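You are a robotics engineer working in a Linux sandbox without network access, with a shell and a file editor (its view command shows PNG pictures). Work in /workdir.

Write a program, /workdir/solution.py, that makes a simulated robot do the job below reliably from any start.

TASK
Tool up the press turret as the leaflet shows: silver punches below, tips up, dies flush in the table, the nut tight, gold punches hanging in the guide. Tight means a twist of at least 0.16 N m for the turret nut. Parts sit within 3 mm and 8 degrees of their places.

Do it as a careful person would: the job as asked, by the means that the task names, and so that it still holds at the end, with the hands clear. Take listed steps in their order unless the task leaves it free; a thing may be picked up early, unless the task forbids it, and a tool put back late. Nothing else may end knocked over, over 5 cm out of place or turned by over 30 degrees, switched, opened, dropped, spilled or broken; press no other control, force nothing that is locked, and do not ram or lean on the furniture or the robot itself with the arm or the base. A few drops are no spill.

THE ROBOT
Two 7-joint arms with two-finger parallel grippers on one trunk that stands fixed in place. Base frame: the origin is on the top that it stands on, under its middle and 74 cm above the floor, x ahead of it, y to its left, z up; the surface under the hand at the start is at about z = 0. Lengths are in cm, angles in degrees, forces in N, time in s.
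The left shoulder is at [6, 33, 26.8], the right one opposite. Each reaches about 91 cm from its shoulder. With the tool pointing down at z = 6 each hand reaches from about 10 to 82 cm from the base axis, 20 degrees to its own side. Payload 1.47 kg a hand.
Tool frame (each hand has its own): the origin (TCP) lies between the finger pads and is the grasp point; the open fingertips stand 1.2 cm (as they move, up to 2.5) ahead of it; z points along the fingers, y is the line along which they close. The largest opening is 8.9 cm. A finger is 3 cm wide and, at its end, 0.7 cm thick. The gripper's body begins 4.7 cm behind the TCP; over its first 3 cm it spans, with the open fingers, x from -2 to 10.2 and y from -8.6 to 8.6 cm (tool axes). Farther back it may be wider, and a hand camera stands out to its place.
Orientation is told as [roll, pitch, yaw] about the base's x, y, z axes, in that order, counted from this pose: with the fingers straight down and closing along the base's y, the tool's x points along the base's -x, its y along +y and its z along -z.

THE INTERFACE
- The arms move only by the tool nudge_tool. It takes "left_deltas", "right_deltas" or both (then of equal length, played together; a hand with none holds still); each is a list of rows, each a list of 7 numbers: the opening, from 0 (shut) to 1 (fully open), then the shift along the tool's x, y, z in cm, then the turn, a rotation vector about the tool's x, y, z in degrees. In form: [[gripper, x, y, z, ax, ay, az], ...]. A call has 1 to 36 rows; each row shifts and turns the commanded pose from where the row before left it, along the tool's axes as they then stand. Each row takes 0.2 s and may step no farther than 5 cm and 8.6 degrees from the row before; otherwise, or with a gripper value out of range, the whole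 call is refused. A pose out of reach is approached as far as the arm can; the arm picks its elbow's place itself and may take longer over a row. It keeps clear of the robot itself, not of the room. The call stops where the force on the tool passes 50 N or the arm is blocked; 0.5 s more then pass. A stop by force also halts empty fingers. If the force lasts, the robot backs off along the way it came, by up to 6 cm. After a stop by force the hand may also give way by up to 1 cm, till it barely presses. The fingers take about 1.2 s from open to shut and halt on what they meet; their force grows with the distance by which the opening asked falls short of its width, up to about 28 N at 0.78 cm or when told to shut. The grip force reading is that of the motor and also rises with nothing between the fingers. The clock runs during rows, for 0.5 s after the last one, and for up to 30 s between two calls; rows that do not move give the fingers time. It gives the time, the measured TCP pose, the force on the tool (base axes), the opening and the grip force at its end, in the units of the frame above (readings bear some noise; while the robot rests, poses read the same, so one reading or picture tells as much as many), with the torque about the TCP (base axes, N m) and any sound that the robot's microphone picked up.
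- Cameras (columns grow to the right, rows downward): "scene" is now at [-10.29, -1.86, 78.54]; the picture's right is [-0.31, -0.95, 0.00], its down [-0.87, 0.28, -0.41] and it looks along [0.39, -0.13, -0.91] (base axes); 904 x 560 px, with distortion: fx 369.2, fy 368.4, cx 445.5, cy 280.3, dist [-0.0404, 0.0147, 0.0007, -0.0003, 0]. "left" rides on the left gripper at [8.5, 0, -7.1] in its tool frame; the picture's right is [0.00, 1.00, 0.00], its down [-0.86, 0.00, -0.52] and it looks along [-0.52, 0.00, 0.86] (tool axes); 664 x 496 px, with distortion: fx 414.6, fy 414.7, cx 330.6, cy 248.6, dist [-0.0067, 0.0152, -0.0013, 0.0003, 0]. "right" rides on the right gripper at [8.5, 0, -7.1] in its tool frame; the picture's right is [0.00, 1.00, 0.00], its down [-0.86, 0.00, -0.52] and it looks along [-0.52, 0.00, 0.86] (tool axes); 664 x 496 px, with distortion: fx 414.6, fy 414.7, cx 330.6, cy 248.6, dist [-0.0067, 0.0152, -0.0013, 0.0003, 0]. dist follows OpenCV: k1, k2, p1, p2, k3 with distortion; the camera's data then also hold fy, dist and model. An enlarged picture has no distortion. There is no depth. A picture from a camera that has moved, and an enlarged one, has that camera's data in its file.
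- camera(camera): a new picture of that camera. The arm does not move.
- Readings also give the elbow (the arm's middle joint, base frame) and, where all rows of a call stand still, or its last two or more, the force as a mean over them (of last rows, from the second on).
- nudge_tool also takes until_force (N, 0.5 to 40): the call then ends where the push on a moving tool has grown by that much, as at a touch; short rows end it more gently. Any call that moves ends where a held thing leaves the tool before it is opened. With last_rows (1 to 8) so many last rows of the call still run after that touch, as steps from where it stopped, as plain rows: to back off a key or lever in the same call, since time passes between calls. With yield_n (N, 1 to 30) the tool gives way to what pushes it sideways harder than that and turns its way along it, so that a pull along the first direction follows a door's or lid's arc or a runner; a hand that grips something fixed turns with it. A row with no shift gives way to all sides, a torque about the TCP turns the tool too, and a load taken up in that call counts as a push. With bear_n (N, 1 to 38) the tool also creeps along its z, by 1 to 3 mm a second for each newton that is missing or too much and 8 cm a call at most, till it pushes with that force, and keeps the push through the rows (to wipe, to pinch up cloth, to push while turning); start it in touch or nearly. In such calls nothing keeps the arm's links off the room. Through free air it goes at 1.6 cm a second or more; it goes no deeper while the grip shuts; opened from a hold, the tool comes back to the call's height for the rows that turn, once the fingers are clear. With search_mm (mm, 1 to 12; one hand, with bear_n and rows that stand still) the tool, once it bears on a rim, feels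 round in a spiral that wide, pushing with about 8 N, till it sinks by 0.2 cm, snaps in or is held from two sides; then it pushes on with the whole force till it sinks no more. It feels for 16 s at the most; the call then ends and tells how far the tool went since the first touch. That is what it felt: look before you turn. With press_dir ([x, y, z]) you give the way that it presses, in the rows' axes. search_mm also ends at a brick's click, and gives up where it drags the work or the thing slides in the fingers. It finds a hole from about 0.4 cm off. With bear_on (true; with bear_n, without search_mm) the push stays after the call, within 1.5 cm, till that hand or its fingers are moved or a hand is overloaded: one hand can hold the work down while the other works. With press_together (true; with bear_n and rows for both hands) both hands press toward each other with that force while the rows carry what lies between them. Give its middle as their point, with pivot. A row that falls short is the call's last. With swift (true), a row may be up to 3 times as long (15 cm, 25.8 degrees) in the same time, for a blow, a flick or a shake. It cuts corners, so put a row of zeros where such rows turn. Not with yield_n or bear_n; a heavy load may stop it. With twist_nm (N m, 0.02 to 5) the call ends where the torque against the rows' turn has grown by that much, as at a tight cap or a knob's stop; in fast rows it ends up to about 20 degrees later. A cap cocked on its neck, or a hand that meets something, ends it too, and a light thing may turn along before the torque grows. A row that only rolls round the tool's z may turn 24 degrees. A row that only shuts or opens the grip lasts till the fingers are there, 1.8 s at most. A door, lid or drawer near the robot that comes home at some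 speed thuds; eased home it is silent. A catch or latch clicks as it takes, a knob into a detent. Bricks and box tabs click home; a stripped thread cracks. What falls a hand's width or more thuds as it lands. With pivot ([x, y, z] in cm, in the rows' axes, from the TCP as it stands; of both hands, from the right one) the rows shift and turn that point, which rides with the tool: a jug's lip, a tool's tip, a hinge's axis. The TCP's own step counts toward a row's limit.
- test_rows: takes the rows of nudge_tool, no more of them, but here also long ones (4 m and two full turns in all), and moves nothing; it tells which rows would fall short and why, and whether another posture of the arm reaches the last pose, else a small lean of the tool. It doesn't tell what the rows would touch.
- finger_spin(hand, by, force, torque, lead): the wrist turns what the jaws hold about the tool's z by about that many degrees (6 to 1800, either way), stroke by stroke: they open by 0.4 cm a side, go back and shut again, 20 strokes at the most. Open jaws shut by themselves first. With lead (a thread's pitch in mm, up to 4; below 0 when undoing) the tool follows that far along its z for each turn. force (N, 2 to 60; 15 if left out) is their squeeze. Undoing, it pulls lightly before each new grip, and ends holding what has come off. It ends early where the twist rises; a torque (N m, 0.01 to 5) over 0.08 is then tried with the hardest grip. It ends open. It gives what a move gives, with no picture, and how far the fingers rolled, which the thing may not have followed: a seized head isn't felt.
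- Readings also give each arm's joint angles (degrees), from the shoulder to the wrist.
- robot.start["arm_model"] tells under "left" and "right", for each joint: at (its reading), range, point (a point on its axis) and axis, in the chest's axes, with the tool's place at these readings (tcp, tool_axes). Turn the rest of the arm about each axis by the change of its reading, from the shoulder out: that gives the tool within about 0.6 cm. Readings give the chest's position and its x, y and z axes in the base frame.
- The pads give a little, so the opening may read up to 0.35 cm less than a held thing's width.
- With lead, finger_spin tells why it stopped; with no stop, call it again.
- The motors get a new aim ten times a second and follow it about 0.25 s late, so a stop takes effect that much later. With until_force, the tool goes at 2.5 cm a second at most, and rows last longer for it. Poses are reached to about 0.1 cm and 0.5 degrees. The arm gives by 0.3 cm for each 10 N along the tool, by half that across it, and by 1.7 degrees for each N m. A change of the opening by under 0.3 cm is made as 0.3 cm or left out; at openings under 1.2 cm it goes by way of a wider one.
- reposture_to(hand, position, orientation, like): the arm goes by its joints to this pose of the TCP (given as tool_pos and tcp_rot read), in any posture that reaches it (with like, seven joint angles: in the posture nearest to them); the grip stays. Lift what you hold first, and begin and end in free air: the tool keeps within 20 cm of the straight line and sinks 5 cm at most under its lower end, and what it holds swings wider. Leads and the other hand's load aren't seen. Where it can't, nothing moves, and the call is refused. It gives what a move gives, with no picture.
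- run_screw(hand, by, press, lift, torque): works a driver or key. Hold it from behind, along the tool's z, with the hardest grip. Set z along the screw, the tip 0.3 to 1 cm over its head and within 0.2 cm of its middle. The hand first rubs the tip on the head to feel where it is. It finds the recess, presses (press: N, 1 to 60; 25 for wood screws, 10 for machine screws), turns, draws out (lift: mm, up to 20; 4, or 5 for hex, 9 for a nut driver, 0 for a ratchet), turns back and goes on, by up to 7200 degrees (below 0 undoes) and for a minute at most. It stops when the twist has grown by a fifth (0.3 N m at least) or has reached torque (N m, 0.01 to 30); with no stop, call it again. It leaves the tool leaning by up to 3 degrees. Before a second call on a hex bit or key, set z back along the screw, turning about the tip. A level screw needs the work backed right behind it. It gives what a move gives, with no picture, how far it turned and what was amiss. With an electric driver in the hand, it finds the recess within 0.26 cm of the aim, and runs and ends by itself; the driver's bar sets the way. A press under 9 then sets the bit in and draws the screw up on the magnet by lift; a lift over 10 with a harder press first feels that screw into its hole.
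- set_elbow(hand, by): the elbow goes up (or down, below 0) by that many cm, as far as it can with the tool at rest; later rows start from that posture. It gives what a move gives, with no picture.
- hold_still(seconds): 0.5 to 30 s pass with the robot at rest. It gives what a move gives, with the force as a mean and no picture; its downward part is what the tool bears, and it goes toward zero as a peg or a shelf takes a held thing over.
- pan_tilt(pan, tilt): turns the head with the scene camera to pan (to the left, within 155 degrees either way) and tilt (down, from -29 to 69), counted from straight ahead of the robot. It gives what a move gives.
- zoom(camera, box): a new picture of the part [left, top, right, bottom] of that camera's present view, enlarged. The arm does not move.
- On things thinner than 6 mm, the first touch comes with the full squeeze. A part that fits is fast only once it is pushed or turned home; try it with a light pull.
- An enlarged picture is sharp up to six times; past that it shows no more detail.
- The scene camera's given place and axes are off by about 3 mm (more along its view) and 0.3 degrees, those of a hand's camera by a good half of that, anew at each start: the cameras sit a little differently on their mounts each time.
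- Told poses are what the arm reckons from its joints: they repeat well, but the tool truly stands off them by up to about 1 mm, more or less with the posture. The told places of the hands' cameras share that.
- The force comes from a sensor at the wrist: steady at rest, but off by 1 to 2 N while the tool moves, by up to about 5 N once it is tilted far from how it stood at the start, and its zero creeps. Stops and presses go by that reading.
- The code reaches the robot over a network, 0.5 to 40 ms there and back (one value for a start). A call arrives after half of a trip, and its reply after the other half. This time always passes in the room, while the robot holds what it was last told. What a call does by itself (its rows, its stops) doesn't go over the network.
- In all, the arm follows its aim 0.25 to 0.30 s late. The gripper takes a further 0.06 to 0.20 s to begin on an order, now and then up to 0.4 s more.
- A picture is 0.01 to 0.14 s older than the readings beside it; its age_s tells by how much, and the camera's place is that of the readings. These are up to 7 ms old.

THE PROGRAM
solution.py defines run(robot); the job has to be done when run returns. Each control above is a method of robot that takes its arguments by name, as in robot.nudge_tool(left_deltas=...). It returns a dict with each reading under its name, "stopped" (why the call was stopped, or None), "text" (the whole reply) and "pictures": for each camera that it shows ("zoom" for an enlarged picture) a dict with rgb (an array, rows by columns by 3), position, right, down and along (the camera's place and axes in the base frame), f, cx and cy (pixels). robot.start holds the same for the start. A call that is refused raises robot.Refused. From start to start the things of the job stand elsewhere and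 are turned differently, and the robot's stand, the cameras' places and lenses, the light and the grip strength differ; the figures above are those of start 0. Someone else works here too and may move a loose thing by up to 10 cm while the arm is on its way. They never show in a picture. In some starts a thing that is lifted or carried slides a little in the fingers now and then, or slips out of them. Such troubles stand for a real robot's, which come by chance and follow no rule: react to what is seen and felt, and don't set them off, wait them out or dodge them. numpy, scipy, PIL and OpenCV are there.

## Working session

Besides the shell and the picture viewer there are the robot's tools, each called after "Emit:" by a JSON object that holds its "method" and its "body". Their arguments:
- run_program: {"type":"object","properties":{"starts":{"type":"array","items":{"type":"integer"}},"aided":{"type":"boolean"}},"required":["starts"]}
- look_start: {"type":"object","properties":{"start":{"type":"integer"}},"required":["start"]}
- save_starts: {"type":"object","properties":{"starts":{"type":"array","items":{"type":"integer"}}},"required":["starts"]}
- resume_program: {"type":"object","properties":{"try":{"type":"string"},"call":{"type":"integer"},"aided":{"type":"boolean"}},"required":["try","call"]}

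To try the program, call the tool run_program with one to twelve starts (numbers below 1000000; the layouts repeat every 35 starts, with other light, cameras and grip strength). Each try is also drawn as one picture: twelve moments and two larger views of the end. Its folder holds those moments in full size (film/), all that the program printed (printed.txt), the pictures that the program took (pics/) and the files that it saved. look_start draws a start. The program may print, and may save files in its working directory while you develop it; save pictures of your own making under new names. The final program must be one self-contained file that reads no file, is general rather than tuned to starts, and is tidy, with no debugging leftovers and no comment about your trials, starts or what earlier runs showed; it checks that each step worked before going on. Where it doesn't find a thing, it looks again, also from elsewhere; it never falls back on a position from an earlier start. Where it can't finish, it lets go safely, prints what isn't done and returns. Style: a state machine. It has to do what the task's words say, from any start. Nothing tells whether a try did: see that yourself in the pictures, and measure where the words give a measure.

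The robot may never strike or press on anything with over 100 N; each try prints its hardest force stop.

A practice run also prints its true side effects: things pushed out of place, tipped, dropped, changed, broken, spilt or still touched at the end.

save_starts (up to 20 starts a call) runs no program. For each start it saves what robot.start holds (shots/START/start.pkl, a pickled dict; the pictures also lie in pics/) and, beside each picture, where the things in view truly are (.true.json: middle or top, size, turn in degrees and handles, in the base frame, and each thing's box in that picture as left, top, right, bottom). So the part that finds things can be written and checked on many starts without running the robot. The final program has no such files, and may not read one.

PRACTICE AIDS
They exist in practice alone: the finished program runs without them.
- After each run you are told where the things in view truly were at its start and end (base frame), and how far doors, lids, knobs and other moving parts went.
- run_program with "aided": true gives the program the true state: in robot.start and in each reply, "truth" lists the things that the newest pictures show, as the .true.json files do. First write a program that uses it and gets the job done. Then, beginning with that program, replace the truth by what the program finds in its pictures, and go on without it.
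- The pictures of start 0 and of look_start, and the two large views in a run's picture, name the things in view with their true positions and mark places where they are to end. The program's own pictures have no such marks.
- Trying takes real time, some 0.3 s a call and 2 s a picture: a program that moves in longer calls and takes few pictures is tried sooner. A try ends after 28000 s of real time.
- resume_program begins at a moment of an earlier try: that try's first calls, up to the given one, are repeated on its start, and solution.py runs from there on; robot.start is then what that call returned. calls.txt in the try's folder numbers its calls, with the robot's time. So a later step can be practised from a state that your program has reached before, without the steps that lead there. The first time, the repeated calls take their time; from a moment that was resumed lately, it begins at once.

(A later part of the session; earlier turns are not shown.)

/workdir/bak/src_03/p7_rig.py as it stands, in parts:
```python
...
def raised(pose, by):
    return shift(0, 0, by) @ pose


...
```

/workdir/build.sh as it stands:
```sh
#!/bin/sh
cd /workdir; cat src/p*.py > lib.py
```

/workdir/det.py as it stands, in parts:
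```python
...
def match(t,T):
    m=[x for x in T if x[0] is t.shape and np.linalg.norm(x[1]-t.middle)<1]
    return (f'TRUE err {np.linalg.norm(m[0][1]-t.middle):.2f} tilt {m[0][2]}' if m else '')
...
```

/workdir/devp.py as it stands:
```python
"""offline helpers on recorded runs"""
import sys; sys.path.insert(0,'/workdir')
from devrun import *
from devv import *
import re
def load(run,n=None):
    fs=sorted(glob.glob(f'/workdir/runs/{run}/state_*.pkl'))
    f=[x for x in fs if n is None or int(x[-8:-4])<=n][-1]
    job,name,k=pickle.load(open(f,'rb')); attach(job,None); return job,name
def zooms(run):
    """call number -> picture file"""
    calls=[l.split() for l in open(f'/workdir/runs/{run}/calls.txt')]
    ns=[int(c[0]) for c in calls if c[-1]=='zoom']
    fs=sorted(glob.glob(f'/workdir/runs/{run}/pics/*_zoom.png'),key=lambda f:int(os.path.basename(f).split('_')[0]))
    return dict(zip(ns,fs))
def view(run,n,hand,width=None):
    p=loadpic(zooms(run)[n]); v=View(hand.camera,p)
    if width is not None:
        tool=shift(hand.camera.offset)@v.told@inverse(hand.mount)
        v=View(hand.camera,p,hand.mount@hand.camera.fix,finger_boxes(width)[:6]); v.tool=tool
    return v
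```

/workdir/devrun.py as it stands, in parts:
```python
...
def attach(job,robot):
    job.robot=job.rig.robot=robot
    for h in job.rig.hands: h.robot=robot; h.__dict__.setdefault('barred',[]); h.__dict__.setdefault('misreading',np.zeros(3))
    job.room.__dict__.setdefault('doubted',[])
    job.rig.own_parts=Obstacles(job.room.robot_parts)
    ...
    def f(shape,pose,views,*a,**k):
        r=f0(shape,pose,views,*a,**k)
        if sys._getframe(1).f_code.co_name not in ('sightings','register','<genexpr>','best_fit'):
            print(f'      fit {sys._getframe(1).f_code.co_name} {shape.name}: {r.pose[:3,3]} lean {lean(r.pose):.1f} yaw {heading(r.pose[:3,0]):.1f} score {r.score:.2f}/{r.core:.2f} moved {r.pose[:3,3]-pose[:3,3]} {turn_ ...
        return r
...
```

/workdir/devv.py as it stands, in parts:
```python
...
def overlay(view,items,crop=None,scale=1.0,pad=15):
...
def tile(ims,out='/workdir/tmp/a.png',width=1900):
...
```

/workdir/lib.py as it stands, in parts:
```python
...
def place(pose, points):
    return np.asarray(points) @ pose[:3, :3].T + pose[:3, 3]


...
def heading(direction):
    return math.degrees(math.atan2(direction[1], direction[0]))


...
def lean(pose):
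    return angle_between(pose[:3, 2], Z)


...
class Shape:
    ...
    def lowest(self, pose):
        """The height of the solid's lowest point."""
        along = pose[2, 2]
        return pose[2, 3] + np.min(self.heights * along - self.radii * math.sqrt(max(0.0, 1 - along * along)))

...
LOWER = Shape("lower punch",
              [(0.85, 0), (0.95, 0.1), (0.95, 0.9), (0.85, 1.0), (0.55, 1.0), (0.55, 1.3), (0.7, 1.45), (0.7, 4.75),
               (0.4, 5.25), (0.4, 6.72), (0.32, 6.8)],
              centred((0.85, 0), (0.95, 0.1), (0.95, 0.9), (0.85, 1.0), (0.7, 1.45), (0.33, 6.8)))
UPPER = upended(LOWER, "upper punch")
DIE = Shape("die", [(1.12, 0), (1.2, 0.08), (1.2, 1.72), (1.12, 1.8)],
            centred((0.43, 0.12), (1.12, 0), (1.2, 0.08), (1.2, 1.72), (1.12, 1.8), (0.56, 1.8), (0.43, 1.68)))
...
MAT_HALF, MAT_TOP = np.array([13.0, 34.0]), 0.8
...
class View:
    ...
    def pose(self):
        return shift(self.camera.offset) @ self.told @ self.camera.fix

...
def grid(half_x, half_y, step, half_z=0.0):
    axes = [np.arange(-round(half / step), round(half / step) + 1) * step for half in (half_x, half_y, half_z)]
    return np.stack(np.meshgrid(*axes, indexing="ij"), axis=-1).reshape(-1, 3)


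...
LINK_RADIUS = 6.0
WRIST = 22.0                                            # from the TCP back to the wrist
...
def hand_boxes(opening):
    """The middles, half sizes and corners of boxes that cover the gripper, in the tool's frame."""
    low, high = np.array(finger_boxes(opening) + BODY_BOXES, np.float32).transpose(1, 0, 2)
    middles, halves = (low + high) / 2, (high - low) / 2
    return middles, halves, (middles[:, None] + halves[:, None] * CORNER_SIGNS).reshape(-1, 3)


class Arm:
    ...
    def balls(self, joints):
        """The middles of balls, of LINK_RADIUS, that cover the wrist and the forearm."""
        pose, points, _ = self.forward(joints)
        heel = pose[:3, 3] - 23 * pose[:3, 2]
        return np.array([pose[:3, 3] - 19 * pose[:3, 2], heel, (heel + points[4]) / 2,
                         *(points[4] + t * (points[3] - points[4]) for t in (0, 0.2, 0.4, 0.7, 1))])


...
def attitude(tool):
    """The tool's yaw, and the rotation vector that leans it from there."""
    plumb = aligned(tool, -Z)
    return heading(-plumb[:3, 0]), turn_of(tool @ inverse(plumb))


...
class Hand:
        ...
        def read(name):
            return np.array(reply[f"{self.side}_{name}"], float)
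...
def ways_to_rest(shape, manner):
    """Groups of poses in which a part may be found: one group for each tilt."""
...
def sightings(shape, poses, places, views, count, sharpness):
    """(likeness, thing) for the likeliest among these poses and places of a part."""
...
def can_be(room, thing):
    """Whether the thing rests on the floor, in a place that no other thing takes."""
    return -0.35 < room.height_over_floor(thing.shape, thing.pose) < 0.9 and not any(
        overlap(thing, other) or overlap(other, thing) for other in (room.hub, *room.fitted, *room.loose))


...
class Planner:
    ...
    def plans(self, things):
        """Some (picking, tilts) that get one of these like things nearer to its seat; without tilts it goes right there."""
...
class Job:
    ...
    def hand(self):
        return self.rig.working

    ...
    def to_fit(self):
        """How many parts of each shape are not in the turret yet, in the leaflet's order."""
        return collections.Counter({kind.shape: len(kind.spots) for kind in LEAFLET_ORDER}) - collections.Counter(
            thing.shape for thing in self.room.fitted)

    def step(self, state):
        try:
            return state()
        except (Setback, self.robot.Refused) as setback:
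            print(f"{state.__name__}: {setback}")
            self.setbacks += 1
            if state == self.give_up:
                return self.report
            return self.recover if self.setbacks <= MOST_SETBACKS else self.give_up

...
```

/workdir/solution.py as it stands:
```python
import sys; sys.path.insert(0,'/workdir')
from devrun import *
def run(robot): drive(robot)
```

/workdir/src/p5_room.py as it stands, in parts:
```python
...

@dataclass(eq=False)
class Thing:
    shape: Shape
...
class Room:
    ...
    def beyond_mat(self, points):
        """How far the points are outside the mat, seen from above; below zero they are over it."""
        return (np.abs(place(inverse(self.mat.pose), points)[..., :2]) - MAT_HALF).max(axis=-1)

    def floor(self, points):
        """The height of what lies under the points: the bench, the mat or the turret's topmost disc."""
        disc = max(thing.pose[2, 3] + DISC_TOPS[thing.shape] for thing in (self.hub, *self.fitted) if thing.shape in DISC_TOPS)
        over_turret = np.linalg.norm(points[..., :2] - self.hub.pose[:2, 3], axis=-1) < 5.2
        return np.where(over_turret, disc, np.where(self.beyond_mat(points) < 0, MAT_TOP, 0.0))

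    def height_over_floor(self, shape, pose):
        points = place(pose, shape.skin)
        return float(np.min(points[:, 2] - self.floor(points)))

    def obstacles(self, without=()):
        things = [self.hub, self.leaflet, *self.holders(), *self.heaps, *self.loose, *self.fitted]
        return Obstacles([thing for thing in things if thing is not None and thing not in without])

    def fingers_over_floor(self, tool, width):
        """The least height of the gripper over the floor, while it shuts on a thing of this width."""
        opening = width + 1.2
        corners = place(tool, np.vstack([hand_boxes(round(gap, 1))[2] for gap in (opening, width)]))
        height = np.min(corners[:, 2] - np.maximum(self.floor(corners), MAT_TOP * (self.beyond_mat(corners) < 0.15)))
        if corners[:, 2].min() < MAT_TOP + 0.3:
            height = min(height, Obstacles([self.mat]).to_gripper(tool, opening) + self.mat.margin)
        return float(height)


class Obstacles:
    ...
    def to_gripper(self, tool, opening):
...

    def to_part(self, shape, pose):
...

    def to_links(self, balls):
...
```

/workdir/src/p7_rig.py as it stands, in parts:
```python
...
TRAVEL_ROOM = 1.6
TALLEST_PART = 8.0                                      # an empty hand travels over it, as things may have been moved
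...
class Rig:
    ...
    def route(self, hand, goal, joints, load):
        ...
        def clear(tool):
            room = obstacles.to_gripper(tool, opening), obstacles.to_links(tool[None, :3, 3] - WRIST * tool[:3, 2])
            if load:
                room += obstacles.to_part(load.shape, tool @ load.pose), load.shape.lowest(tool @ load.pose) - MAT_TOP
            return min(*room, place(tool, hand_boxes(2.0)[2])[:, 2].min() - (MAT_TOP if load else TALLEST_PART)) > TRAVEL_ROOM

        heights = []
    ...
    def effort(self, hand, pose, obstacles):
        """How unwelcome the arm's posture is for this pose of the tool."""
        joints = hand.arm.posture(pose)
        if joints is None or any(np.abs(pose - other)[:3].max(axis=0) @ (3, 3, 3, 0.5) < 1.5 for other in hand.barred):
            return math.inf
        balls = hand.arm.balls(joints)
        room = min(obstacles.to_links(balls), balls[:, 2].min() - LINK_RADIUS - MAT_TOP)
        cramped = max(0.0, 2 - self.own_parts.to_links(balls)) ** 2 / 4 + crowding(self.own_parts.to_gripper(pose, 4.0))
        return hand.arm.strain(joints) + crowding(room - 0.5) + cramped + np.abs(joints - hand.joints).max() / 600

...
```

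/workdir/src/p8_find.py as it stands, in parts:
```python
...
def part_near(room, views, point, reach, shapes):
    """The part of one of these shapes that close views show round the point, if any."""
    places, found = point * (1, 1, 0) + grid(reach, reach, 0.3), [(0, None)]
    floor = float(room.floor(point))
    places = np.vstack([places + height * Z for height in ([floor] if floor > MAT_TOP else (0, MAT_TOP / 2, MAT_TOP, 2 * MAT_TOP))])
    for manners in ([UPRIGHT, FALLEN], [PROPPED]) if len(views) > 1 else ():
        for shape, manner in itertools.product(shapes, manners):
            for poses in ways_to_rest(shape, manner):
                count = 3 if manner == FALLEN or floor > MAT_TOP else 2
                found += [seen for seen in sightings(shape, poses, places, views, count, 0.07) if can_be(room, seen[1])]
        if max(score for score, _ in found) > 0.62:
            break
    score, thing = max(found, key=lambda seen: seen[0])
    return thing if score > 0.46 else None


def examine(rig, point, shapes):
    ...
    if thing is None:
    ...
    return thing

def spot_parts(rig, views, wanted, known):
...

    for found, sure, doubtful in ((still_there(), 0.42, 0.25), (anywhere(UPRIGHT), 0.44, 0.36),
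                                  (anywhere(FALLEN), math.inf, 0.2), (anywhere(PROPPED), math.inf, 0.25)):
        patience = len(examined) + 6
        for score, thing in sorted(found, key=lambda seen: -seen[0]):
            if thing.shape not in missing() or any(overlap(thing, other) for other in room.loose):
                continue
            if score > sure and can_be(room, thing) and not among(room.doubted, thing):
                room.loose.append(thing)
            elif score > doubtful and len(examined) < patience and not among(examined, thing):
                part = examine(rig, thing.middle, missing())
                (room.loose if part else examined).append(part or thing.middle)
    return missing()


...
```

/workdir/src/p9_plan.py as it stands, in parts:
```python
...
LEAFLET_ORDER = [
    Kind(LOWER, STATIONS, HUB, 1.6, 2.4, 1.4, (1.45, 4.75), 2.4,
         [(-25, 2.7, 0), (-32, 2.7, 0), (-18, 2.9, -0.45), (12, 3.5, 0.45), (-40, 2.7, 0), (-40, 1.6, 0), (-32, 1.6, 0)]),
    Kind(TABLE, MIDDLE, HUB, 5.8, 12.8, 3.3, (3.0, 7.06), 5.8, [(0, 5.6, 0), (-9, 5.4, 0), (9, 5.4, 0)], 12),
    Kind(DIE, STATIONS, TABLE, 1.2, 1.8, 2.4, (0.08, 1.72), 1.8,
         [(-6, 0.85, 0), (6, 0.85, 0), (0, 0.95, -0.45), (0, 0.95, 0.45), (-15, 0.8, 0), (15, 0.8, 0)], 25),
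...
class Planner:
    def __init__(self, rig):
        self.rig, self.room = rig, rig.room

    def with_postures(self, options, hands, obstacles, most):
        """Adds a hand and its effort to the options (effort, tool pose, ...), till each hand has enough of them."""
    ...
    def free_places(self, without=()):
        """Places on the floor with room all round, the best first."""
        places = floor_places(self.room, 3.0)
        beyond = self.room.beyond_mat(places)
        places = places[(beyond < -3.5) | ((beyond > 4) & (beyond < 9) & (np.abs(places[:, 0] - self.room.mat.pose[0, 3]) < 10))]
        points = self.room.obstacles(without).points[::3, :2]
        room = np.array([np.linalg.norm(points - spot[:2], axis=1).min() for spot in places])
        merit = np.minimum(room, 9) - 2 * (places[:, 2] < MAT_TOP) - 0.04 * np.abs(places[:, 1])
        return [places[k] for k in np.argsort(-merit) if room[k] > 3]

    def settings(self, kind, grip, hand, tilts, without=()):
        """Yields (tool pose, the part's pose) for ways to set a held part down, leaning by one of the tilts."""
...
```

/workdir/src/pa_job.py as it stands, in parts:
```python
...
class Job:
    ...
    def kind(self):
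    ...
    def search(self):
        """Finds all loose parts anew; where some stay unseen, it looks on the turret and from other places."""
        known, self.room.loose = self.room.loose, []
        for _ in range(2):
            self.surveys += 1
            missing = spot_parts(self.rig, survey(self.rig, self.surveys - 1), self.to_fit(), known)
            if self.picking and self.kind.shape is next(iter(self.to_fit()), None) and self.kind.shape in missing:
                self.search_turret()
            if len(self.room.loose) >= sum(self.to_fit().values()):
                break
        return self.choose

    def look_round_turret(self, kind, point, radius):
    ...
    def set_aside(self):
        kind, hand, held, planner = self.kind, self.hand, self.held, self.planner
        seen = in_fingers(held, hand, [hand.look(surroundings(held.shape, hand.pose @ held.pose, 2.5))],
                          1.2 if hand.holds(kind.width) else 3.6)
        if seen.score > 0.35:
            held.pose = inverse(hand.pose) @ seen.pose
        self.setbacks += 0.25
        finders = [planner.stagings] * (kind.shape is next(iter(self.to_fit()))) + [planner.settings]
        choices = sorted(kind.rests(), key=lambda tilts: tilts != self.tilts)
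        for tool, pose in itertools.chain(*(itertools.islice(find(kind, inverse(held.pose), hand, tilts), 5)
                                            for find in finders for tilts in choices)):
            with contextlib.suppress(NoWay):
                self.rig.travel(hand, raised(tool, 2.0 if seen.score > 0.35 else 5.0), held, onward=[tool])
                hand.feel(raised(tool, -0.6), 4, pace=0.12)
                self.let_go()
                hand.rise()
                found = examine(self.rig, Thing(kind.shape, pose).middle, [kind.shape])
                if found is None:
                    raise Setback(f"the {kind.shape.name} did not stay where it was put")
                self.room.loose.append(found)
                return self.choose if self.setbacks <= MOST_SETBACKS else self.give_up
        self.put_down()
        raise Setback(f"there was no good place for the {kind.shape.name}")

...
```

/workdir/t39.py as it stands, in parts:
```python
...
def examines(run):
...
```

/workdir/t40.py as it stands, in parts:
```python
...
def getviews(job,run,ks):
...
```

```bash
cd /workdir && python - <<'EOF'
import re
def sub(f,a,b,n=1):
    s=open('src/'+f).read(); assert s.count(a)>=1,(f,a); assert n!=1 or s.count(a)==1,(f,a,s.count(a)); open('src/'+f,'w').write(s.replace(a,b))
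sub('p5_room.py','''    def floor(self, points):
        """The height of what lies under the points: the bench, the mat or the turret's topmost disc."""
''','''    def to_surroundings(self, points):
        """The least distance to what may stand beside the bench, which is not looked at."""
        return float(np.hypot(np.maximum(0, BENCH_BORDER - self.beyond_mat(points)), np.maximum(0, points[:, 2] - FURNITURE_TOP)).min())

    def floor(self, points, brim=0.0):
        """The height of what lies under the points: the bench, the mat with this brim, or the turret's topmost disc."""
''')
sub('p5_room.py','np.where(self.beyond_mat(points) < 0, MAT_TOP, 0.0))','np.where(self.beyond_mat(points) < brim, MAT_TOP, 0.0))')
sub('p5_room.py','''        return float(np.min(points[:, 2] - self.floor(points)))
''','''        return float(np.min(points[:, 2] - self.floor(points, -0.3)))

    def on_floor(self, thing):
        """The thing, lifted as far as the pictures make it seem sunk into the floor."""
        thing.pose = raised(thing.pose, max(0.0, -self.height_over_floor(thing.shape, thing.pose)))
        return thing
''')
sub('p5_room.py','''np.maximum(self.floor(corners), MAT_TOP * (self.beyond_mat(corners) < 0.15)))''','''self.floor(corners, 0.15))''')
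sub('p5_room.py','''@dataclass(eq=False)
class Thing:''','''BENCH_BORDER, FURNITURE_TOP = 26.0, 28.0                # this far beyond the mat, other things may stand this high


@dataclass(eq=False)
class Thing:''')
sub('p8_find.py','''    return thing if score > 0.46 else None''','''    return room.on_floor(thing) if score > 0.46 else None''')
sub('p8_find.py','''                room.loose.append(thing)
            elif''','''                room.loose.append(room.on_floor(thing))
            elif''')
sub('p7_rig.py','''        room = min(obstacles.to_links(balls), balls[:, 2].min() - LINK_RADIUS - MAT_TOP)
''','''        room = min(obstacles.to_links(balls), min(balls[:, 2].min() - MAT_TOP, self.room.to_surroundings(balls)) - LINK_RADIUS)
''')
sub('p7_rig.py','''            room = obstacles.to_gripper(tool, opening), obstacles.to_links(tool[None, :3, 3] - WRIST * tool[:3, 2])
            if load:
                room += obstacles.to_part(load.shape, tool @ load.pose), load.shape.lowest(tool @ load.pose) - MAT_TOP
            return min(*room, place(tool, hand_boxes(2.0)[2])[:, 2].min() - (MAT_TOP if load else TALLEST_PART)) > TRAVEL_ROOM
''','''            corners, wrist = place(tool, hand_boxes(2.0)[2]), tool[None, :3, 3] - WRIST * tool[:3, 2]
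            room = [obstacles.to_gripper(tool, opening), obstacles.to_links(wrist), self.room.to_surroundings(corners),
                    corners[:, 2].min() - (MAT_TOP if load else TALLEST_PART)]
            if load:
                room += [obstacles.to_part(load.shape, tool @ load.pose), load.shape.lowest(tool @ load.pose) - MAT_TOP]
            return min(room) > TRAVEL_ROOM
''')
sub('p9_plan.py','''        self.rig, self.room = rig, rig.room
''','''        self.rig, self.room = rig, rig.room
        self.used = []                                  # where the part in work has been set down before
''')
sub('p9_plan.py','''        merit = np.minimum(room, 9) - 2 * (places[:, 2] < MAT_TOP) - 0.04 * np.abs(places[:, 1])
''','''        merit = np.minimum(room, 9) - 2 * (places[:, 2] < MAT_TOP) - 0.04 * np.abs(places[:, 1])
        for spot in self.used[:-1]:
            merit -= 3 * (np.linalg.norm(places[:, :2] - spot[:2], axis=1) < 5)
''')
sub('pa_job.py','''                found = examine(self.rig, Thing(kind.shape, pose).middle, [kind.shape])
''','''                planner.used.append(Thing(kind.shape, pose).middle)
                found = examine(self.rig, planner.used[-1], [kind.shape])
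''')
sub('pa_job.py','''            return self.choose
        if thing and kind.shape is DIE''','''            self.planner.used.clear()
            return self.choose
        if thing and kind.shape is DIE''')
EOF
sed -i "s/    job.room.__dict__.setdefault('doubted',\[\])/    job.room.__dict__.setdefault('doubted',[]); job.planner.__dict__.setdefault('used',[])/" devrun.py
./build.sh
cat > t48.py <<'EOF'
from t39 import *
from t40 import getviews
np.set_printoptions(precision=1,suppress=True)
fits=[]
l0=lib.likeness
def lk(shape,seen):
    r=l0(shape,seen); fits.append((r,seen)); return r
lib.likeness=lk
for run in sys.argv[1:]:
    cnt=0
    for n,p,ks,res in examines(run):
        m=re.match(r"\('([a-z ]+)'",res)
        if not m or m.group(1) in ('die','lower punch'): continue
        cnt+=1
        if m.group(1)=='upper punch' and cnt>5: continue
        shape=[k.shape for k in LEAFLET_ORDER if k.shape.name==m.group(1)][0]
        job,_=load(run,max(n,110) if n==45 else n); room=job.room; room.loose=[]; room.fitted=[]
        out=[]
        for views in getviews(job,run,ks)[:1] if p[1]>-13 else getviews(job,run,ks)[1:]:
            fits.clear(); lift=room.on_floor; room.on_floor=lambda t:t
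            th=lib.part_near(room,views,p,2.4,[shape])
            if th:
                r,s=next(f for f in fits if f[1].pose is th.pose)
                out.append(f'{shape.name[:5]} {th.middle} lean {lean(th.pose):.0f} L {r:.2f} s {s.score:.2f} c {s.core:.2f}')
        print(run,n,res[:12],out,flush=True)
EOF
nproc; free -g | head -2; ls -d runs/02[0-5]_start* | xargs -n1 basename | timeout 560 xargs -P 6 -n1 python t48.py 2>&1 | cut -c1-150 | sort -k3 | head -70
```

```text
2
               total        used        free      shared  buff/cache   available
Mem:               3           0           3           0           0           3
                              ~~~~^^^^^^^^^^^^^^^^^^^^^^^^^^^^^^^^^^
                              ~~~~^^^^^^^^^^^^^^^^^^^^^^^^^^^^^^^^^^
                              ~~~~^^^^^^^^^^^^^^^^^^^^^^^^^^^^^^^^^^
                      ~~~~~~~~^^^^^
                      ~~~~~~~~^^^^^
                      ~~~~~~~~^^^^^
                      ~~~~~~~~^^^^^
        ~~~~^^^^^^^^^^^^^^^^^^^^^^^^^^^^^^^^
    z=zooms(run); zs=sorted(z)
    z=zooms(run); zs=sorted(z)
    z=zooms(run); zs=sorted(z)
022_start17 332 ('die table' ['die t [ 38.6 -28.4   4.8] lean 0 L 0.88 s 0.88 c 0.00']
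025_start50 213 ('nut', arra ['nut [ 27.5 -50.9   1.7] lean 88 L 0.47 s 0.47 c 0.51']
025_start50 698 ('nut', arra ['nut [ 27.9 -51.2   2. ] lean 91 L 0.46 s 0.46 c 0.37']
023_start59 561 ('nut', arra ['nut [ 37.3 -16.7   1.6] lean 0 L 0.77 s 0.77 c 0.89']
022_start1 502 ('nut', arra ['nut [ 38.4 -13.    2. ] lean 0 L 0.79 s 0.79 c 0.98']
025_start35 45 ('nut', arra ['nut [ 45.3 -12.6   1.5] lean 89 L 0.75 s 0.75 c 0.71']
025_start35 347 ('nut', arra ['nut [39.1 -3.9  2.1] lean 91 L 0.73 s 0.73 c 0.68']
025_start35 371 ('nut', arra ['nut [39.1 -4.5  1.6] lean 0 L 0.79 s 0.79 c 0.94']
023_start59 561 ('punch guid ['punch [ 35.  -48.    2.5] lean 7 L 0.88 s 0.88 c 0.00']
022_start17 45 ('punch guid ['punch [ 36.6 -47.9   2.9] lean 8 L 0.93 s 0.93 c 0.00']
022_start1 680 ('upper punc ['upper [ 19.1 -36.3   4.6] lean 1 L 0.86 s 0.86 c 0.53']
025_start50 719 ('upper punc ['upper [ 21.2 -36.4   4.2] lean 1 L 0.85 s 0.85 c 0.56']
025_start35 45 ('upper punc ['upper [ 24.1 -48.8   1. ] lean 93 L 0.77 s 0.77 c 0.85']
023_start59 663 ('upper punc ['upper [ 24.6 -30.3   4.2] lean 1 L 0.79 s 0.79 c 0.29']
023_start59 294 ('upper punc ['upper [ 24.6 -30.3   4.2] lean 1 L 0.79 s 0.79 c 0.37']
022_start13 616 ('upper punc ['upper [ 24.8 -20.2   0.8] lean 86 L 0.57 s 0.57 c 0.63']
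025_start48 45 ('upper punc ['upper [ 24.9 -20.3   0.5] lean 87 L 0.71 s 0.71 c 0.74']
023_start48 45 ('upper punc ['upper [ 24.9 -20.3   0.5] lean 87 L 0.73 s 0.73 c 0.79']
022_start13 426 ('upper punc ['upper [ 24.9 -20.4   1.2] lean 87 L 0.73 s 0.73 c 0.81']
022_start13 45 ('upper punc ['upper [ 25.  -20.4   1.2] lean 86 L 0.73 s 0.73 c 0.82']
022_start1 918 ('upper punc ['upper [ 26.5 -26.2   1.8] lean 85 L 0.64 s 0.64 c 0.48']
022_start1 1082 ('upper punc ['upper [ 26.5 -26.3   1.9] lean 86 L 0.57 s 0.57 c 0.41']
022_start1 869 ('upper punc ['upper [ 26.5 -26.4   2.1] lean 77 L 0.60 s 0.60 c 0.58']
023_start59 752 ('upper punc ['upper [ 27.6 -35.3   4.2] lean 1 L 0.81 s 0.81 c 0.56']
025_start50 45 ('upper punc ['upper [ 27.8 -50.5   0.7] lean 86 L 0.76 s 0.76 c 0.80']
022_start4 116 ('upper punc ['upper [ 28.3 -46.6   4.6] lean 0 L 0.87 s 0.87 c 0.67']
025_start50 719 ('upper punc ['upper [ 34.7 -17.    4.1] lean 1 L 0.79 s 0.79 c 0.64']
023_start48 45 ('upper punc ['upper [28.8 -8.4  4.1] lean 0 L 0.83 s 0.83 c 0.23']
022_start13 616 ('upper punc ['upper [28.8 -8.5  4.5] lean 0 L 0.82 s 0.82 c 0.16']
022_start13 45 ('upper punc ['upper [28.8 -8.5  4.5] lean 1 L 0.81 s 0.81 c 0.20']
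025_start48 45 ('upper punc ['upper [28.9 -8.4  4.1] lean 1 L 0.82 s 0.82 c 0.19']
025_start48 582 ('upper punc ['upper [39.1 -1.1  1.5] lean 86 L 0.84 s 0.84 c 0.82']
025_start35 492 ('upper punc ['upper [39.1 -3.9  1.7] lean 87 L 0.73 s 0.73 c 0.76']
025_start48 605 ('upper punc ['upper [39.2 -1.   1.5] lean 86 L 0.84 s 0.84 c 0.83']
025_start48 559 ('upper punc ['upper [39.2 -1.1  1.5] lean 86 L 0.83 s 0.83 c 0.83']
FileNotFoundError: [Errno 2] No such file or directory: '/workdir/runs/023_start35/calls.txt'
FileNotFoundError: [Errno 2] No such file or directory: '/workdir/runs/023_start47/calls.txt'
FileNotFoundError: [Errno 2] No such file or directory: '/workdir/runs/023_start50/calls.txt'
FileNotFoundError: [Errno 2] No such file or directory: '/workdir/runs/024_start49/log.txt'
    for n,p,ks,res in examines(run):
    for n,p,ks,res in examines(run):
    for n,p,ks,res in examines(run):
    for n,p,ks,res in examines(run):
    calls=[l.split() for l in open(f'/workdir/runs/{run}/calls.txt')]
    calls=[l.split() for l in open(f'/workdir/runs/{run}/calls.txt')]
    calls=[l.split() for l in open(f'/workdir/runs/{run}/calls.txt')]
  File "/workdir/t48.py", line 11, in <module>
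  File "/workdir/t48.py", line 11, in <module>
  File "/workdir/t48.py", line 11, in <module>
  File "/workdir/t48.py", line 11, in <module>
  File "/workdir/devp.py", line 12, in zooms
  File "/workdir/devp.py", line 12, in zooms
  File "/workdir/devp.py", line 12, in zooms
  File "/workdir/t39.py", line 5, in examines
  File "/workdir/t39.py", line 5, in examines
  File "/workdir/t39.py", line 5, in examines
  File "/workdir/t39.py", line 7, in examines
    log=open(f'/workdir/runs/{run}/log.txt').read().split('\n'); n=0; out=[]
Traceback (most recent call last):
```

```bash
cd /workdir && python t39.py 025_start50 | grep ' 472 '; cat > t47.py <<'EOF'
from t40 import *
np.set_printoptions(precision=2,suppress=True)
run='025_start50'
job,_=load(run,472); room=job.room; 
print([(t.shape.name,t.middle) for t in room.loose])
ims=[]
for n,p,ks,res in examines(run):
  if n in (472,449):
    VV=getviews(job,run,ks); views=VV[0]; p=np.array(p)
    places=p*(1,1,0)+grid(2.4,2.4,0.3); places=np.vstack([places+h*Z for h in (0,.4,.8,1.6)])
    best=(0,)
    for poses in ways_to_rest(LOWER,FALLEN)+ways_to_rest(LOWER,PROPPED)[:1]:
        for s,t in sightings(LOWER,poses,places,views,3,0.07):
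            print('  ',round(s,2),t.middle,round(lean(t.pose)),round(heading(t.pose[:3,2])),can_be(room,t),round(room.height_over_floor(LOWER,t.pose),2))
            if s>best[0]: best=(s,t)
    for v in views:
        ims.append(overlay(v,[(LOWER,best[1].pose)],scale=0.8)[60:340,110:420])
tile(ims,width=960)
EOF
python t47.py
```

```text
025_start50 472 [20.94 -1.05  1.59] [482, 485, 488] ('lower punch', array([19.6 , -1.67,  3.97]), 24)
[('upper punch', array([ 34.7 , -17.05,   4.25])), ('punch guide', array([ 37.4 , -40.26,   2.69])), ('die table', array([ 37.41, -26.57,   4.43])), ('nut', array([ 27.53, -50.78,   1.76])), ('upper punch', array([ 20.62, -30.06,   4.22])), ('die', array([35.68, 16.02,  1.82])), ('die', array([41.2 , -7.56,  1.7 ])), ('die', array([23.48,  6.43,  1.74])), ('die', array([36.16,  6.92,  1.82])), ('upper punch', array([ 21.23, -36.41,   4.06])), ('upper punch', array([ 26.3 , -32.06,   4.26])), ('die', array([45.27, -3.36,  1.21]))]
   0.77 [21.85 -0.52  1.45] 94 30 True -0.15
   0.48 [23.03  0.08  1.57] 93 -151 True -0.02
   0.38 [20.34 -0.72  0.63] 91 20 False -1.09
   0.24 [20.63 -1.29  3.53] 178 76 False -0.68
   0.16 [19.24 -3.74  3.44] 176 -67 False -0.78
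   0.18 [22.33 -0.52  4.12] 179 164 True -0.09
   0.48 [20.43 -1.61  3.62] 27 14 False -0.61
   0.38 [22.12 -0.76  3.53] 27 1 False -0.69
   0.46 [23.02 -0.13  4.14] 26 -141 True -0.09
   0.61 [21.76 -0.84  0.9 ] 94 1 False -0.69
   0.42 [20.35 -1.01  0.62] 91 0 False -1.07
   0.29 [20.35 -2.14  2.25] 90 -1 True 0.5
   0.08 [20.18 -2.71  3.99] 178 123 True -0.22
   0.2 [22.43 -1.07  4.94] 180 -62 True 0.74
   0.49 [19.6  -1.67  3.97] 24 -39 True -0.28
   0.45 [21.24 -1.33  3.33] 26 -28 False -0.9
   0.37 [19.72 -3.46  5.12] 25 -35 True 0.88
```

View /workdir/tmp/a.png

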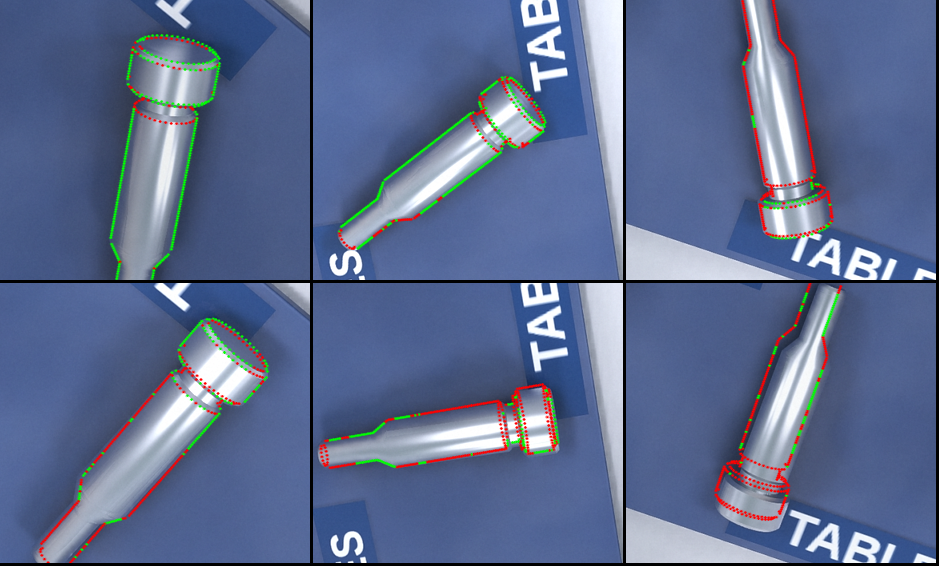

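```bash
cd /workdir && cat > ed.py <<'EOF'
def sub(f,a,b,n=1):
    s=open('/workdir/src/'+f).read(); assert s.count(a)>=1,(f,a); assert n!=1 or s.count(a)==1,(f,a,s.count(a)); open('/workdir/src/'+f,'w').write(s.replace(a,b))
EOF
python - <<'EOF'
from ed import sub
sub('p8_find.py','''    return room.on_floor(thing) if score > 0.46 else None''','''    return room.on_floor(thing) if thing and score > (0.46 if thing.shape in (LOWER, UPPER) else 0.55) else None''')
sub('pa_job.py','''        except (Setback, self.robot.Refused) as setback:''','''        except (Setback, self.robot.Refused, ValueError, cv2.error) as setback:''')
EOF
./build.sh; cat > t46.py <<'EOF'
from devp import *
np.set_printoptions(precision=2,suppress=True)
for run,n in (('025_start48',598),('025_start48',714),('025_start50',373),('025_start50',419),('025_start50',884)):
    job,name=load(run,n); pl=job.planner
    shape=next(iter(job.to_fit()))
    ts=[job.room.on_floor(t) for t in job.room.loose if t.shape is shape or t.shape.name==shape.name]
    for h in job.rig.hands: h.barred=[]
    t0=time.time(); ps=pl.plans(ts)
    print(run,n,[(p.hand.side,round(float(np.linalg.norm(attitude(p.tool)[1]))),t) for p,t in ps[:3]],round(time.time()-t0))
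EOF
python t46.py; cp solution.py stub.py; cp lib.py solution.py; mkdir -p bak/src_07; cp src/* bak/src_07/; head -17 solution.py
```

```text
025_start48 598 [('left', 36, None), ('right', 36, None)] 1
025_start48 714 [('left', 36, None), ('right', 36, None)] 1
025_start50 373 [('left', 54, None), ('right', 54, None)] 1
025_start50 419 [('left', 54, None), ('right', 54, None)] 1
025_start50 884 [('right', 11, [86]), ('right', 11, [86]), ('right', 4, [86])] 5
"""Tool up the press turret as its leaflet shows.

Lengths are in cm and angles in degrees; a pose is a 4 x 4 matrix.  A part's frame has its origin in the middle of
the face that it stands on in the finished turret, and its z axis up.
"""
import collections
import contextlib
import copy
import functools
import itertools
import math
from dataclasses import dataclass, field

import cv2
import numpy as np
from scipy.spatial.transform import Rotation
```

Emit:
{"method": "run_program", "body": {"starts": [2,3,6,7,8,9]}}

```text
start 2: the program ran to its end; ended at 959 s after 493 calls; force stops 0; side effects: none; picture: runs/027_start2/film.png
truly, at the start (base frame, cm): die table middle [40.5, -23.0, 4.4], turned 63.0 degrees; punch guide middle [37.2, -43.3, 2.6], turned -86.0 degrees; lower punch middle [32.7, -0.6, 4.2], turned -57.0 degrees; turret die middle [40.4, -8.4, 1.7], turned 166.0 degrees; lower punch middle [21.8, -3.6, 4.2], turned -25.0 degrees; turret die middle [22.6, 11.9, 1.7], turned 90.0 degrees; upper punch middle [23.2, -33.6, 4.2], turned 41.0 degrees; lower punch middle [41.9, 16.5, 4.2], turned -88.0 degrees; turret die middle [22.9, 5.6, 1.7], turned -48.0 degrees; upper punch middle [25.1, -22.1, 4.2], turned 135.0 degrees; lower punch middle [43.9, 20.7, 3.4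], turned -52.0 degrees; turret die middle [37.6, 3.2, 1.7], turned -47.0 degrees; upper punch middle [21.5, -28.5, 4.2], turned 68.0 degrees; lower punch middle [23.7, 15.9, 4.2], turned 9.0 degrees; turret die middle [34.5, 19.4, 1.7], turned -123.0 degrees; turret nut middle [44.2, 0.5, 1.3], turned 125.0 degrees
truly, at the end (base frame, cm): die table middle [25.5, -13.0, 10.2], turned 54.0 degrees; punch guide middle [25.5, -13.0, 15.6], turned -17.0 degrees; lower punch middle [23.4, -10.0, 5.8], turned 104.0 degrees; turret die middle [23.4, -10.0, 8.7], turned -19.0 degrees; upper punch middle [27.7, -10.0, 13.4], turned -112.0 degrees; turret die middle [29.0, -14.1, 8.7], turned 104.0 degrees; upper punch middle [23.3, -10.0, 13.4], turned 82.0 degrees; lower punch middle [25.5, -16.7, 5.8], turned -175.0 degrees; turret die middle [27.7, -10.0, 8.7], turned 5.0 degrees; upper punch middle [22.1, -14.2, 13.4], turned 69.0 degrees; lower punch middle [22.0, -14.1, 5.8], turned 48.0 degrees; turret die middle [22.1, -14.1, 8.7], turned 136.0 degrees; upper punch middle [25.5, -16.7, 13.4], turned -16.0 degrees; lower punch middle [27.7, -10.0, 5.8], turned 153.0 degrees; turret die middle [25.6, -16.7, 8.7], turned -171.0 degrees; upper punch middle [29.1, -14.1, 13.4], turned -91.0 degrees
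The turret is tooled up.

start 3: the program ran to its end; ended at 1299 s after 614 calls; force stops 0; side effects: none; picture: runs/027_start3/film.png
truly, at the start (base frame, cm): die table middle [37.4, -26.5, 4.4], turned -90.0 degrees; punch guide middle [37.4, -40.2, 2.6], turned -90.0 degrees; turret die middle [35.5, 13.3, 1.7], turned 18.0 degrees; upper punch middle [21.1, -5.0, 4.2], turned 176.0 degrees; lower punch middle [25.5, -3.2, 4.2], turned 151.0 degrees; turret die middle [24.8, 13.6, 1.7], turned 133.0 degrees; upper punch middle [31.1, -0.7, 4.2], turned 174.0 degrees; lower punch middle [26.1, 8.4, 4.2], turned 66.0 degrees; turret die middle [36.8, 2.0, 1.7], turned -10.0 degrees; upper punch middle [19.5, -27.7, 4.2], turned -2.0 degrees; lower punch middle [32.5, 7.4, 4.2], turned 140.0 degrees; turret die middle [41.7, -8.0, 1.7], turned 174.0 degrees; upper punch middle [23.9, -30.1, 4.2], turned -78.0 degrees; lower punch middle [32.9, 19.4, 4.2], turned -47.0 degrees; turret die middle [43.8, -1.0, 1.4], turned 173.0 degrees; upper punch middle [38.3, -47.8, 3.4], turned -83.0 degrees
truly, at the end (base frame, cm): die table middle [25.5, -13.0, 10.2], turned -90.0 degrees; punch guide middle [25.5, -13.0, 15.6], turned -90.0 degrees; turret die middle [22.0, -14.1, 8.7], turned -75.0 degrees; upper punch middle [23.3, -10.0, 13.4], turned -176.0 degrees; lower punch middle [27.7, -10.0, 5.8], turned 178.0 degrees; turret die middle [27.7, -10.0, 8.7], turned 43.0 degrees; upper punch middle [22.0, -14.1, 13.4], turned 122.0 degrees; lower punch middle [25.5, -16.7, 5.8], turned -73.0 degrees; turret die middle [25.5, -16.6, 8.7], turned 81.0 degrees; upper punch middle [29.1, -14.1, 13.4], turned -44.0 degrees; lower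 punch middle [23.4, -10.0, 5.8], turned -71.0 degrees; turret die middle [23.3, -10.0, 8.7], turned 74.0 degrees; upper punch middle [27.6, -10.0, 13.4], turned 9.0 degrees; lower punch middle [22.0, -14.1, 5.8], turned 66.0 degrees; turret die middle [29.0, -14.1, 8.7], turned -33.0 degrees; upper punch middle [25.5, -16.8, 13.4], turned 159.0 degrees
carry: the left hand did not get through: stopped in row 7 (left hand): the held thing left the tool; the commanded pose is now the measured one
take: the right hand did not get through: stopped in row 3 (right hand): the held thing left the tool; the commanded pose is now the measured one
approach: the left hand did not get through: it fell short
The turret is tooled up.

start 6: the program ran to its end; ended at 1323 s after 683 calls; force stops 0; side effects: none; picture: runs/027_start6/film.png
truly, at the start (base frame, cm): die table middle [37.4, -26.5, 4.4], turned -90.0 degrees; punch guide middle [37.1, -44.4, 2.6], turned -93.0 degrees; lower punch middle [22.4, -3.3, 4.2], turned -98.0 degrees; turret die middle [33.3, 9.4, 1.7], turned 110.0 degrees; lower punch middle [24.4, 1.7, 4.2], turned 151.0 degrees; turret die middle [35.0, 19.3, 1.7], turned 155.0 degrees; upper punch middle [21.8, -21.6, 4.2], turned -31.0 degrees; lower punch middle [20.5, 9.9, 4.2], turned -11.0 degrees; turret die middle [41.8, -7.8, 1.7], turned -77.0 degrees; upper punch middle [34.8, -9.1, 4.2], turned 176.0 degrees; lower punch middle [42.6, -18.6, 4.2], turned -83.0 degrees; turret die middle [37.3, 2.1, 1.7], turned 127.0 degrees; upper punch middle [23.6, -33.3, 4.2], turned -125.0 degrees; lower punch middle [23.8, 20.6, 4.2], turned 8.0 degrees; turret die middle [41.6, 10.2, 1.7], turned -71.0 degrees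; turret nut middle [38.2, -15.8, 1.7], turned 71.0 degrees
truly, at the end (base frame, cm): die table middle [25.5, -13.0, 10.2], turned -162.0 degrees; punch guide middle [25.5, -13.0, 15.6], turned -91.0 degrees; turret die middle [29.0, -14.1, 8.7], turned 101.0 degrees; upper punch middle [27.8, -10.0, 13.4], turned -81.0 degrees; turret die middle [22.1, -14.1, 8.7], turned -36.0 degrees; upper punch middle [25.4, -16.7, 13.4], turned -28.0 degrees; turret die middle [23.4, -10.0, 8.7], turned -122.0 degrees; upper punch middle [22.0, -14.1, 13.4], turned 148.0 degrees; lower punch middle [23.3, -10.0, 5.8], turned -68.0 degrees; turret die middle [27.7, -10.0, 8.7], turned -140.0 degrees; upper punch middle [23.4, -10.0, 13.4], turned 105.0 degrees; turret die middle [25.6, -16.6, 8.7], turned -11.0 degrees; upper punch middle [29.1, -14.2, 13.4], turned -1.0 degrees; turret nut middle [25.5, -13.0, 18.3], turned 176.0 degrees
carry: the left hand did not get through: it fell short
set_aside: the lower punch did not stay where it was put
carry: the right hand did not get through: stopped in row 14 (right hand): the held thing left the tool; the commanded pose is now the measured one
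The turret is tooled up.

start 7: the program ran to its end; ended at 1150 s after 666 calls; force stops 0; side effects: none; picture: runs/027_start7/film.png
truly, at the start (base frame, cm): die table middle [38.8, -4.2, 4.4], turned 163.0 degrees; punch guide middle [37.5, -26.2, 2.6], turned -15.0 degrees; lower punch middle [32.4, 17.3, 4.2], turned -168.0 degrees; turret die middle [33.4, 23.6, 1.7], turned -104.0 degrees; upper punch middle [22.5, -12.0, 4.2], turned -55.0 degrees; lower punch middle [22.9, -6.2, 4.2], turned 67.0 degrees; turret die middle [43.9, 17.2, 1.3], turned 101.0 degrees; upper punch middle [24.8, 17.5, 4.2], turned 92.0 degrees; lower punch middle [39.7, 8.9, 4.2], turned -103.0 degrees; turret die middle [40.5, 24.6, 1.7], turned -95.0 degrees; upper punch middle [29.0, -15.6, 4.2], turned 31.0 degrees; lower punch middle [33.0, 27.7, 4.2], turned -156.0 degrees; turret die middle [38.7, 16.9, 1.7], turned 79.0 degrees; upper punch middle [34.6, 11.0, 4.2], turned 180.0 degrees; lower punch middle [19.2, 44.0, 3.4], turned -35.0 degrees; turret die middle [41.6, 33.5, 1.7], turned 136.0 degrees
truly, at the end (base frame, cm): die table middle [25.5, 7.0, 10.2], turned -162.0 degrees; punch guide middle [25.5, 7.0, 15.6], turned 55.0 degrees; lower punch middle [27.7, 10.0, 5.8], turned -25.0 degrees; turret die middle [25.5, 3.3, 8.7], turned 124.0 degrees; upper punch middle [29.1, 5.9, 13.4], turned -8.0 degrees; turret die middle [29.1, 5.8, 8.7], turned -100.0 degrees; upper punch middle [27.7, 10.1, 13.4], turned 13.0 degrees; lower punch middle [23.3, 10.0, 5.8], turned 66.0 degrees; turret die middle [22.0, 5.9, 8.7], turned 149.0 degrees; upper punch middle [22.1, 5.8, 13.4], turned -124.0 degrees; lower punch middle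 [25.5, 3.3, 5.8], turned 50.0 degrees; turret die middle [23.3, 10.0, 8.7], turned -141.0 degrees; upper punch middle [25.6, 3.3, 13.4], turned -137.0 degrees; turret die middle [27.7, 10.0, 8.7], turned 175.0 degrees; upper punch middle [23.3, 10.0, 13.4], turned 73.0 degrees; turret nut middle [25.5, 7.0, 18.3], turned -44.0 degrees
carry: the left hand did not get through: stopped in row 5 (left hand): the held thing left the tool; the commanded pose is now the measured one
carry: the right hand did not get through: stopped in row 7 (right hand): the held thing left the tool; the commanded pose is now the measured one
carry: the left hand did not get through: stopped in row 6 (left hand): the held thing left the tool; the commanded pose is now the measured one
The turret is tooled up.

start 8: the program ran to its end; ended at 999 s after 507 calls; force stops 0; side effects: none; picture: runs/027_start8/film.png
truly, at the start (base frame, cm): die table middle [37.4, -26.5, 4.4], turned -90.0 degrees; punch guide middle [35.6, -41.8, 2.6], turned 8.0 degrees; lower punch middle [33.5, -2.0, 4.2], turned -67.0 degrees; turret die middle [39.6, 13.5, 1.7], turned 155.0 degrees; upper punch middle [28.2, -26.7, 4.2], turned 77.0 degrees; lower punch middle [22.9, 2.9, 4.2], turned 78.0 degrees; turret die middle [41.9, -3.8, 1.7], turned -78.0 degrees; upper punch middle [25.3, -1.9, 4.2], turned -105.0 degrees; lower punch middle [44.0, -9.6, 3.4], turned 129.0 degrees; turret die middle [44.0, 4.1, 1.3], turned 78.0 degrees; upper punch middle [20.5, -27.2, 4.2], turned -7.0 degrees; lower punch middle [36.9, 18.5, 4.2], turned -94.0 degrees; turret die middle [43.3, 20.6, 1.4], turned 23.0 degrees; upper punch middle [21.0, -30.9, 4.2], turned 71.0 degrees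; lower punch middle [32.9, 16.2, 4.2], turned -30.0 degrees; turret die middle [22.5, 13.7, 1.7], turned -166.0 degrees
truly, at the end (base frame, cm): die table middle [25.5, -13.0, 10.2], turned -90.0 degrees; punch guide middle [25.5, -13.0, 15.6], turned 55.0 degrees; turret die middle [23.3, -10.0, 8.7], turned -70.0 degrees; upper punch middle [25.6, -16.6, 13.4], turned 103.0 degrees; turret die middle [21.9, -14.1, 8.7], turned 53.0 degrees; upper punch middle [23.3, -10.0, 13.4], turned -43.0 degrees; lower punch middle [29.0, -14.2, 5.8], turned -62.0 degrees; turret die middle [29.0, -14.2, 8.7], turned -146.0 degrees; upper punch middle [29.1, -14.1, 13.4], turned -34.0 degrees; lower punch middle [22.0, -14.1, 5.8], turned 57.0 degrees; turret die middle [25.4, -16.6, 8.7], turned -100.0 degrees; upper punch middle [27.7, -10.0, 13.4], turned -179.0 degrees; lower punch middle [25.5, -16.7, 5.8], turned -138.0 degrees; turret die middle [27.7, -10.0, 8.7], turned -149.0 degrees; upper punch middle [21.9, -14.2, 13.4], turned 117.0 degrees; turret nut middle [25.5, -13.0, 18.3], turned 52.0 degrees
The turret is tooled up.

start 9: the program ran to its end; ended at 5523 s after 2749 calls; force stops 2, the hardest at 52 N; side effects: none; picture: runs/027_start9/film.png
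truly, at the start (base frame, cm): die table middle [37.4, -16.5, 4.4], turned -90.0 degrees; punch guide middle [37.4, -30.2, 2.6], turned -90.0 degrees; lower punch middle [19.2, 5.3, 4.2], turned -18.0 degrees; turret die middle [42.9, 9.1, 1.7], turned 9.0 degrees; upper punch middle [20.7, -27.8, 4.2], turned -147.0 degrees; lower punch middle [35.1, 10.3, 4.2], turned -8.0 degrees; turret die middle [19.6, 14.7, 1.7], turned -141.0 degrees; upper punch middle [26.4, -22.7, 4.2], turned -155.0 degrees; lower punch middle [25.7, 19.0, 4.2], turned 141.0 degrees; turret die middle [39.0, 14.4, 1.7], turned -156.0 degrees; upper punch middle [22.2, -15.4, 4.2], turned -138.0 degrees; lower punch middle [41.9, 22.0, 4.2], turned -73.0 degrees; turret die middle [43.8, 4.6, 1.4], turned 169.0 degrees; upper punch middle [20.5, -19.4, 4.2], turned 160.0 degrees; lower punch middle [19.4, 26.7, 4.2], turned 55.0 degrees; turret die middle [44.0, 28.8, 1.3], turned -105.0 degrees
truly, at the end (base frame, cm): die table middle [37.4, -16.4, 4.4], turned -90.0 degrees; punch guide middle [37.4, -30.1, 2.6], turned -90.0 degrees; lower punch middle [22.5, -2.8, 5.6], turned 33.0 degrees; turret die middle [42.9, 9.2, 1.7], turned 9.0 degrees; upper punch middle [20.7, -27.7, 4.2], turned -147.0 degrees; lower punch middle [21.1, -3.2, 5.9], turned -165.0 degrees; turret die middle [19.6, 14.8, 1.7], turned -141.0 degrees; upper punch middle [26.4, -22.6, 4.2], turned -155.0 degrees; lower punch middle [23.3, 0.9, 5.8], turned -56.0 degrees; turret die middle [39.0, 14.5, 1.7], turned -156.0 degrees; upper punch middle [22.2, -15.3, 4.2], turned -139.0 degrees; lower punch middle [21.0, 36.0, 0.8], turned -154.0 degrees; turret die middle [43.6, 4.7, 1.5], turned 164.0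 degrees; upper punch middle [20.5, -19.3, 4.2], turned 160.0 degrees; lower punch middle [7.8, 8.9, 0.8], turned -102.0 degrees; turret die middle [43.6, 28.7, 1.5], turned -97.0 degrees
check: the lower punch is not home
carry: the right hand did not get through: it fell short
carry: the right hand did not get through: it fell short
carry: the right hand did not get through: it fell short
line_up: the lower punch does not go in
carry: the right hand did not get through: it fell short
set_aside: the right hand did not get through: it fell short
take: the fingers missed the lower punch
sight: the lower punch is no longer where it was
carry: the right hand did not get through: it fell short
line_up: the lower punch does not go in
carry: the right hand did not get through: it fell short
carry: the right hand did not get through: it fell short
set_aside: the right hand did not get through: it fell short
carry: the right hand did not get through: it fell short
set_aside: the right hand did not get through: it fell short
set_aside: there was no good place for the lower punch
carry: the left hand did not get through: stopped in row 17 (left hand): the force on the tool passed its limit at 50 N (the readings are from after the stop); the commanded pose is now the measured one
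carry: the right hand did not get through: it fell short
set_aside: the left hand did not get through: stopped in row 12 (left hand): the held thing left the tool; the commanded pose is now the measured one
carry: the right hand did not get through: stopped in row 10 (right hand): the held thing left the tool; the commanded pose is now the measured one
carry: the right hand did not get through: it fell short
carry: the right hand did not get through: it fell short
set_aside: the right hand did not get through: it fell short
search: the hands do not get over the mat
search: the hands do not get over the mat
search: the hands do not get over the mat
search: the hands do not get over the mat
search: the hands do not get over the mat
give_up: the right arm finds no way
Not done: 4 x lower punch, 1 x die table, 5 x die, 1 x punch guide, 1 x nut, 5 x upper punch not fitted.
```

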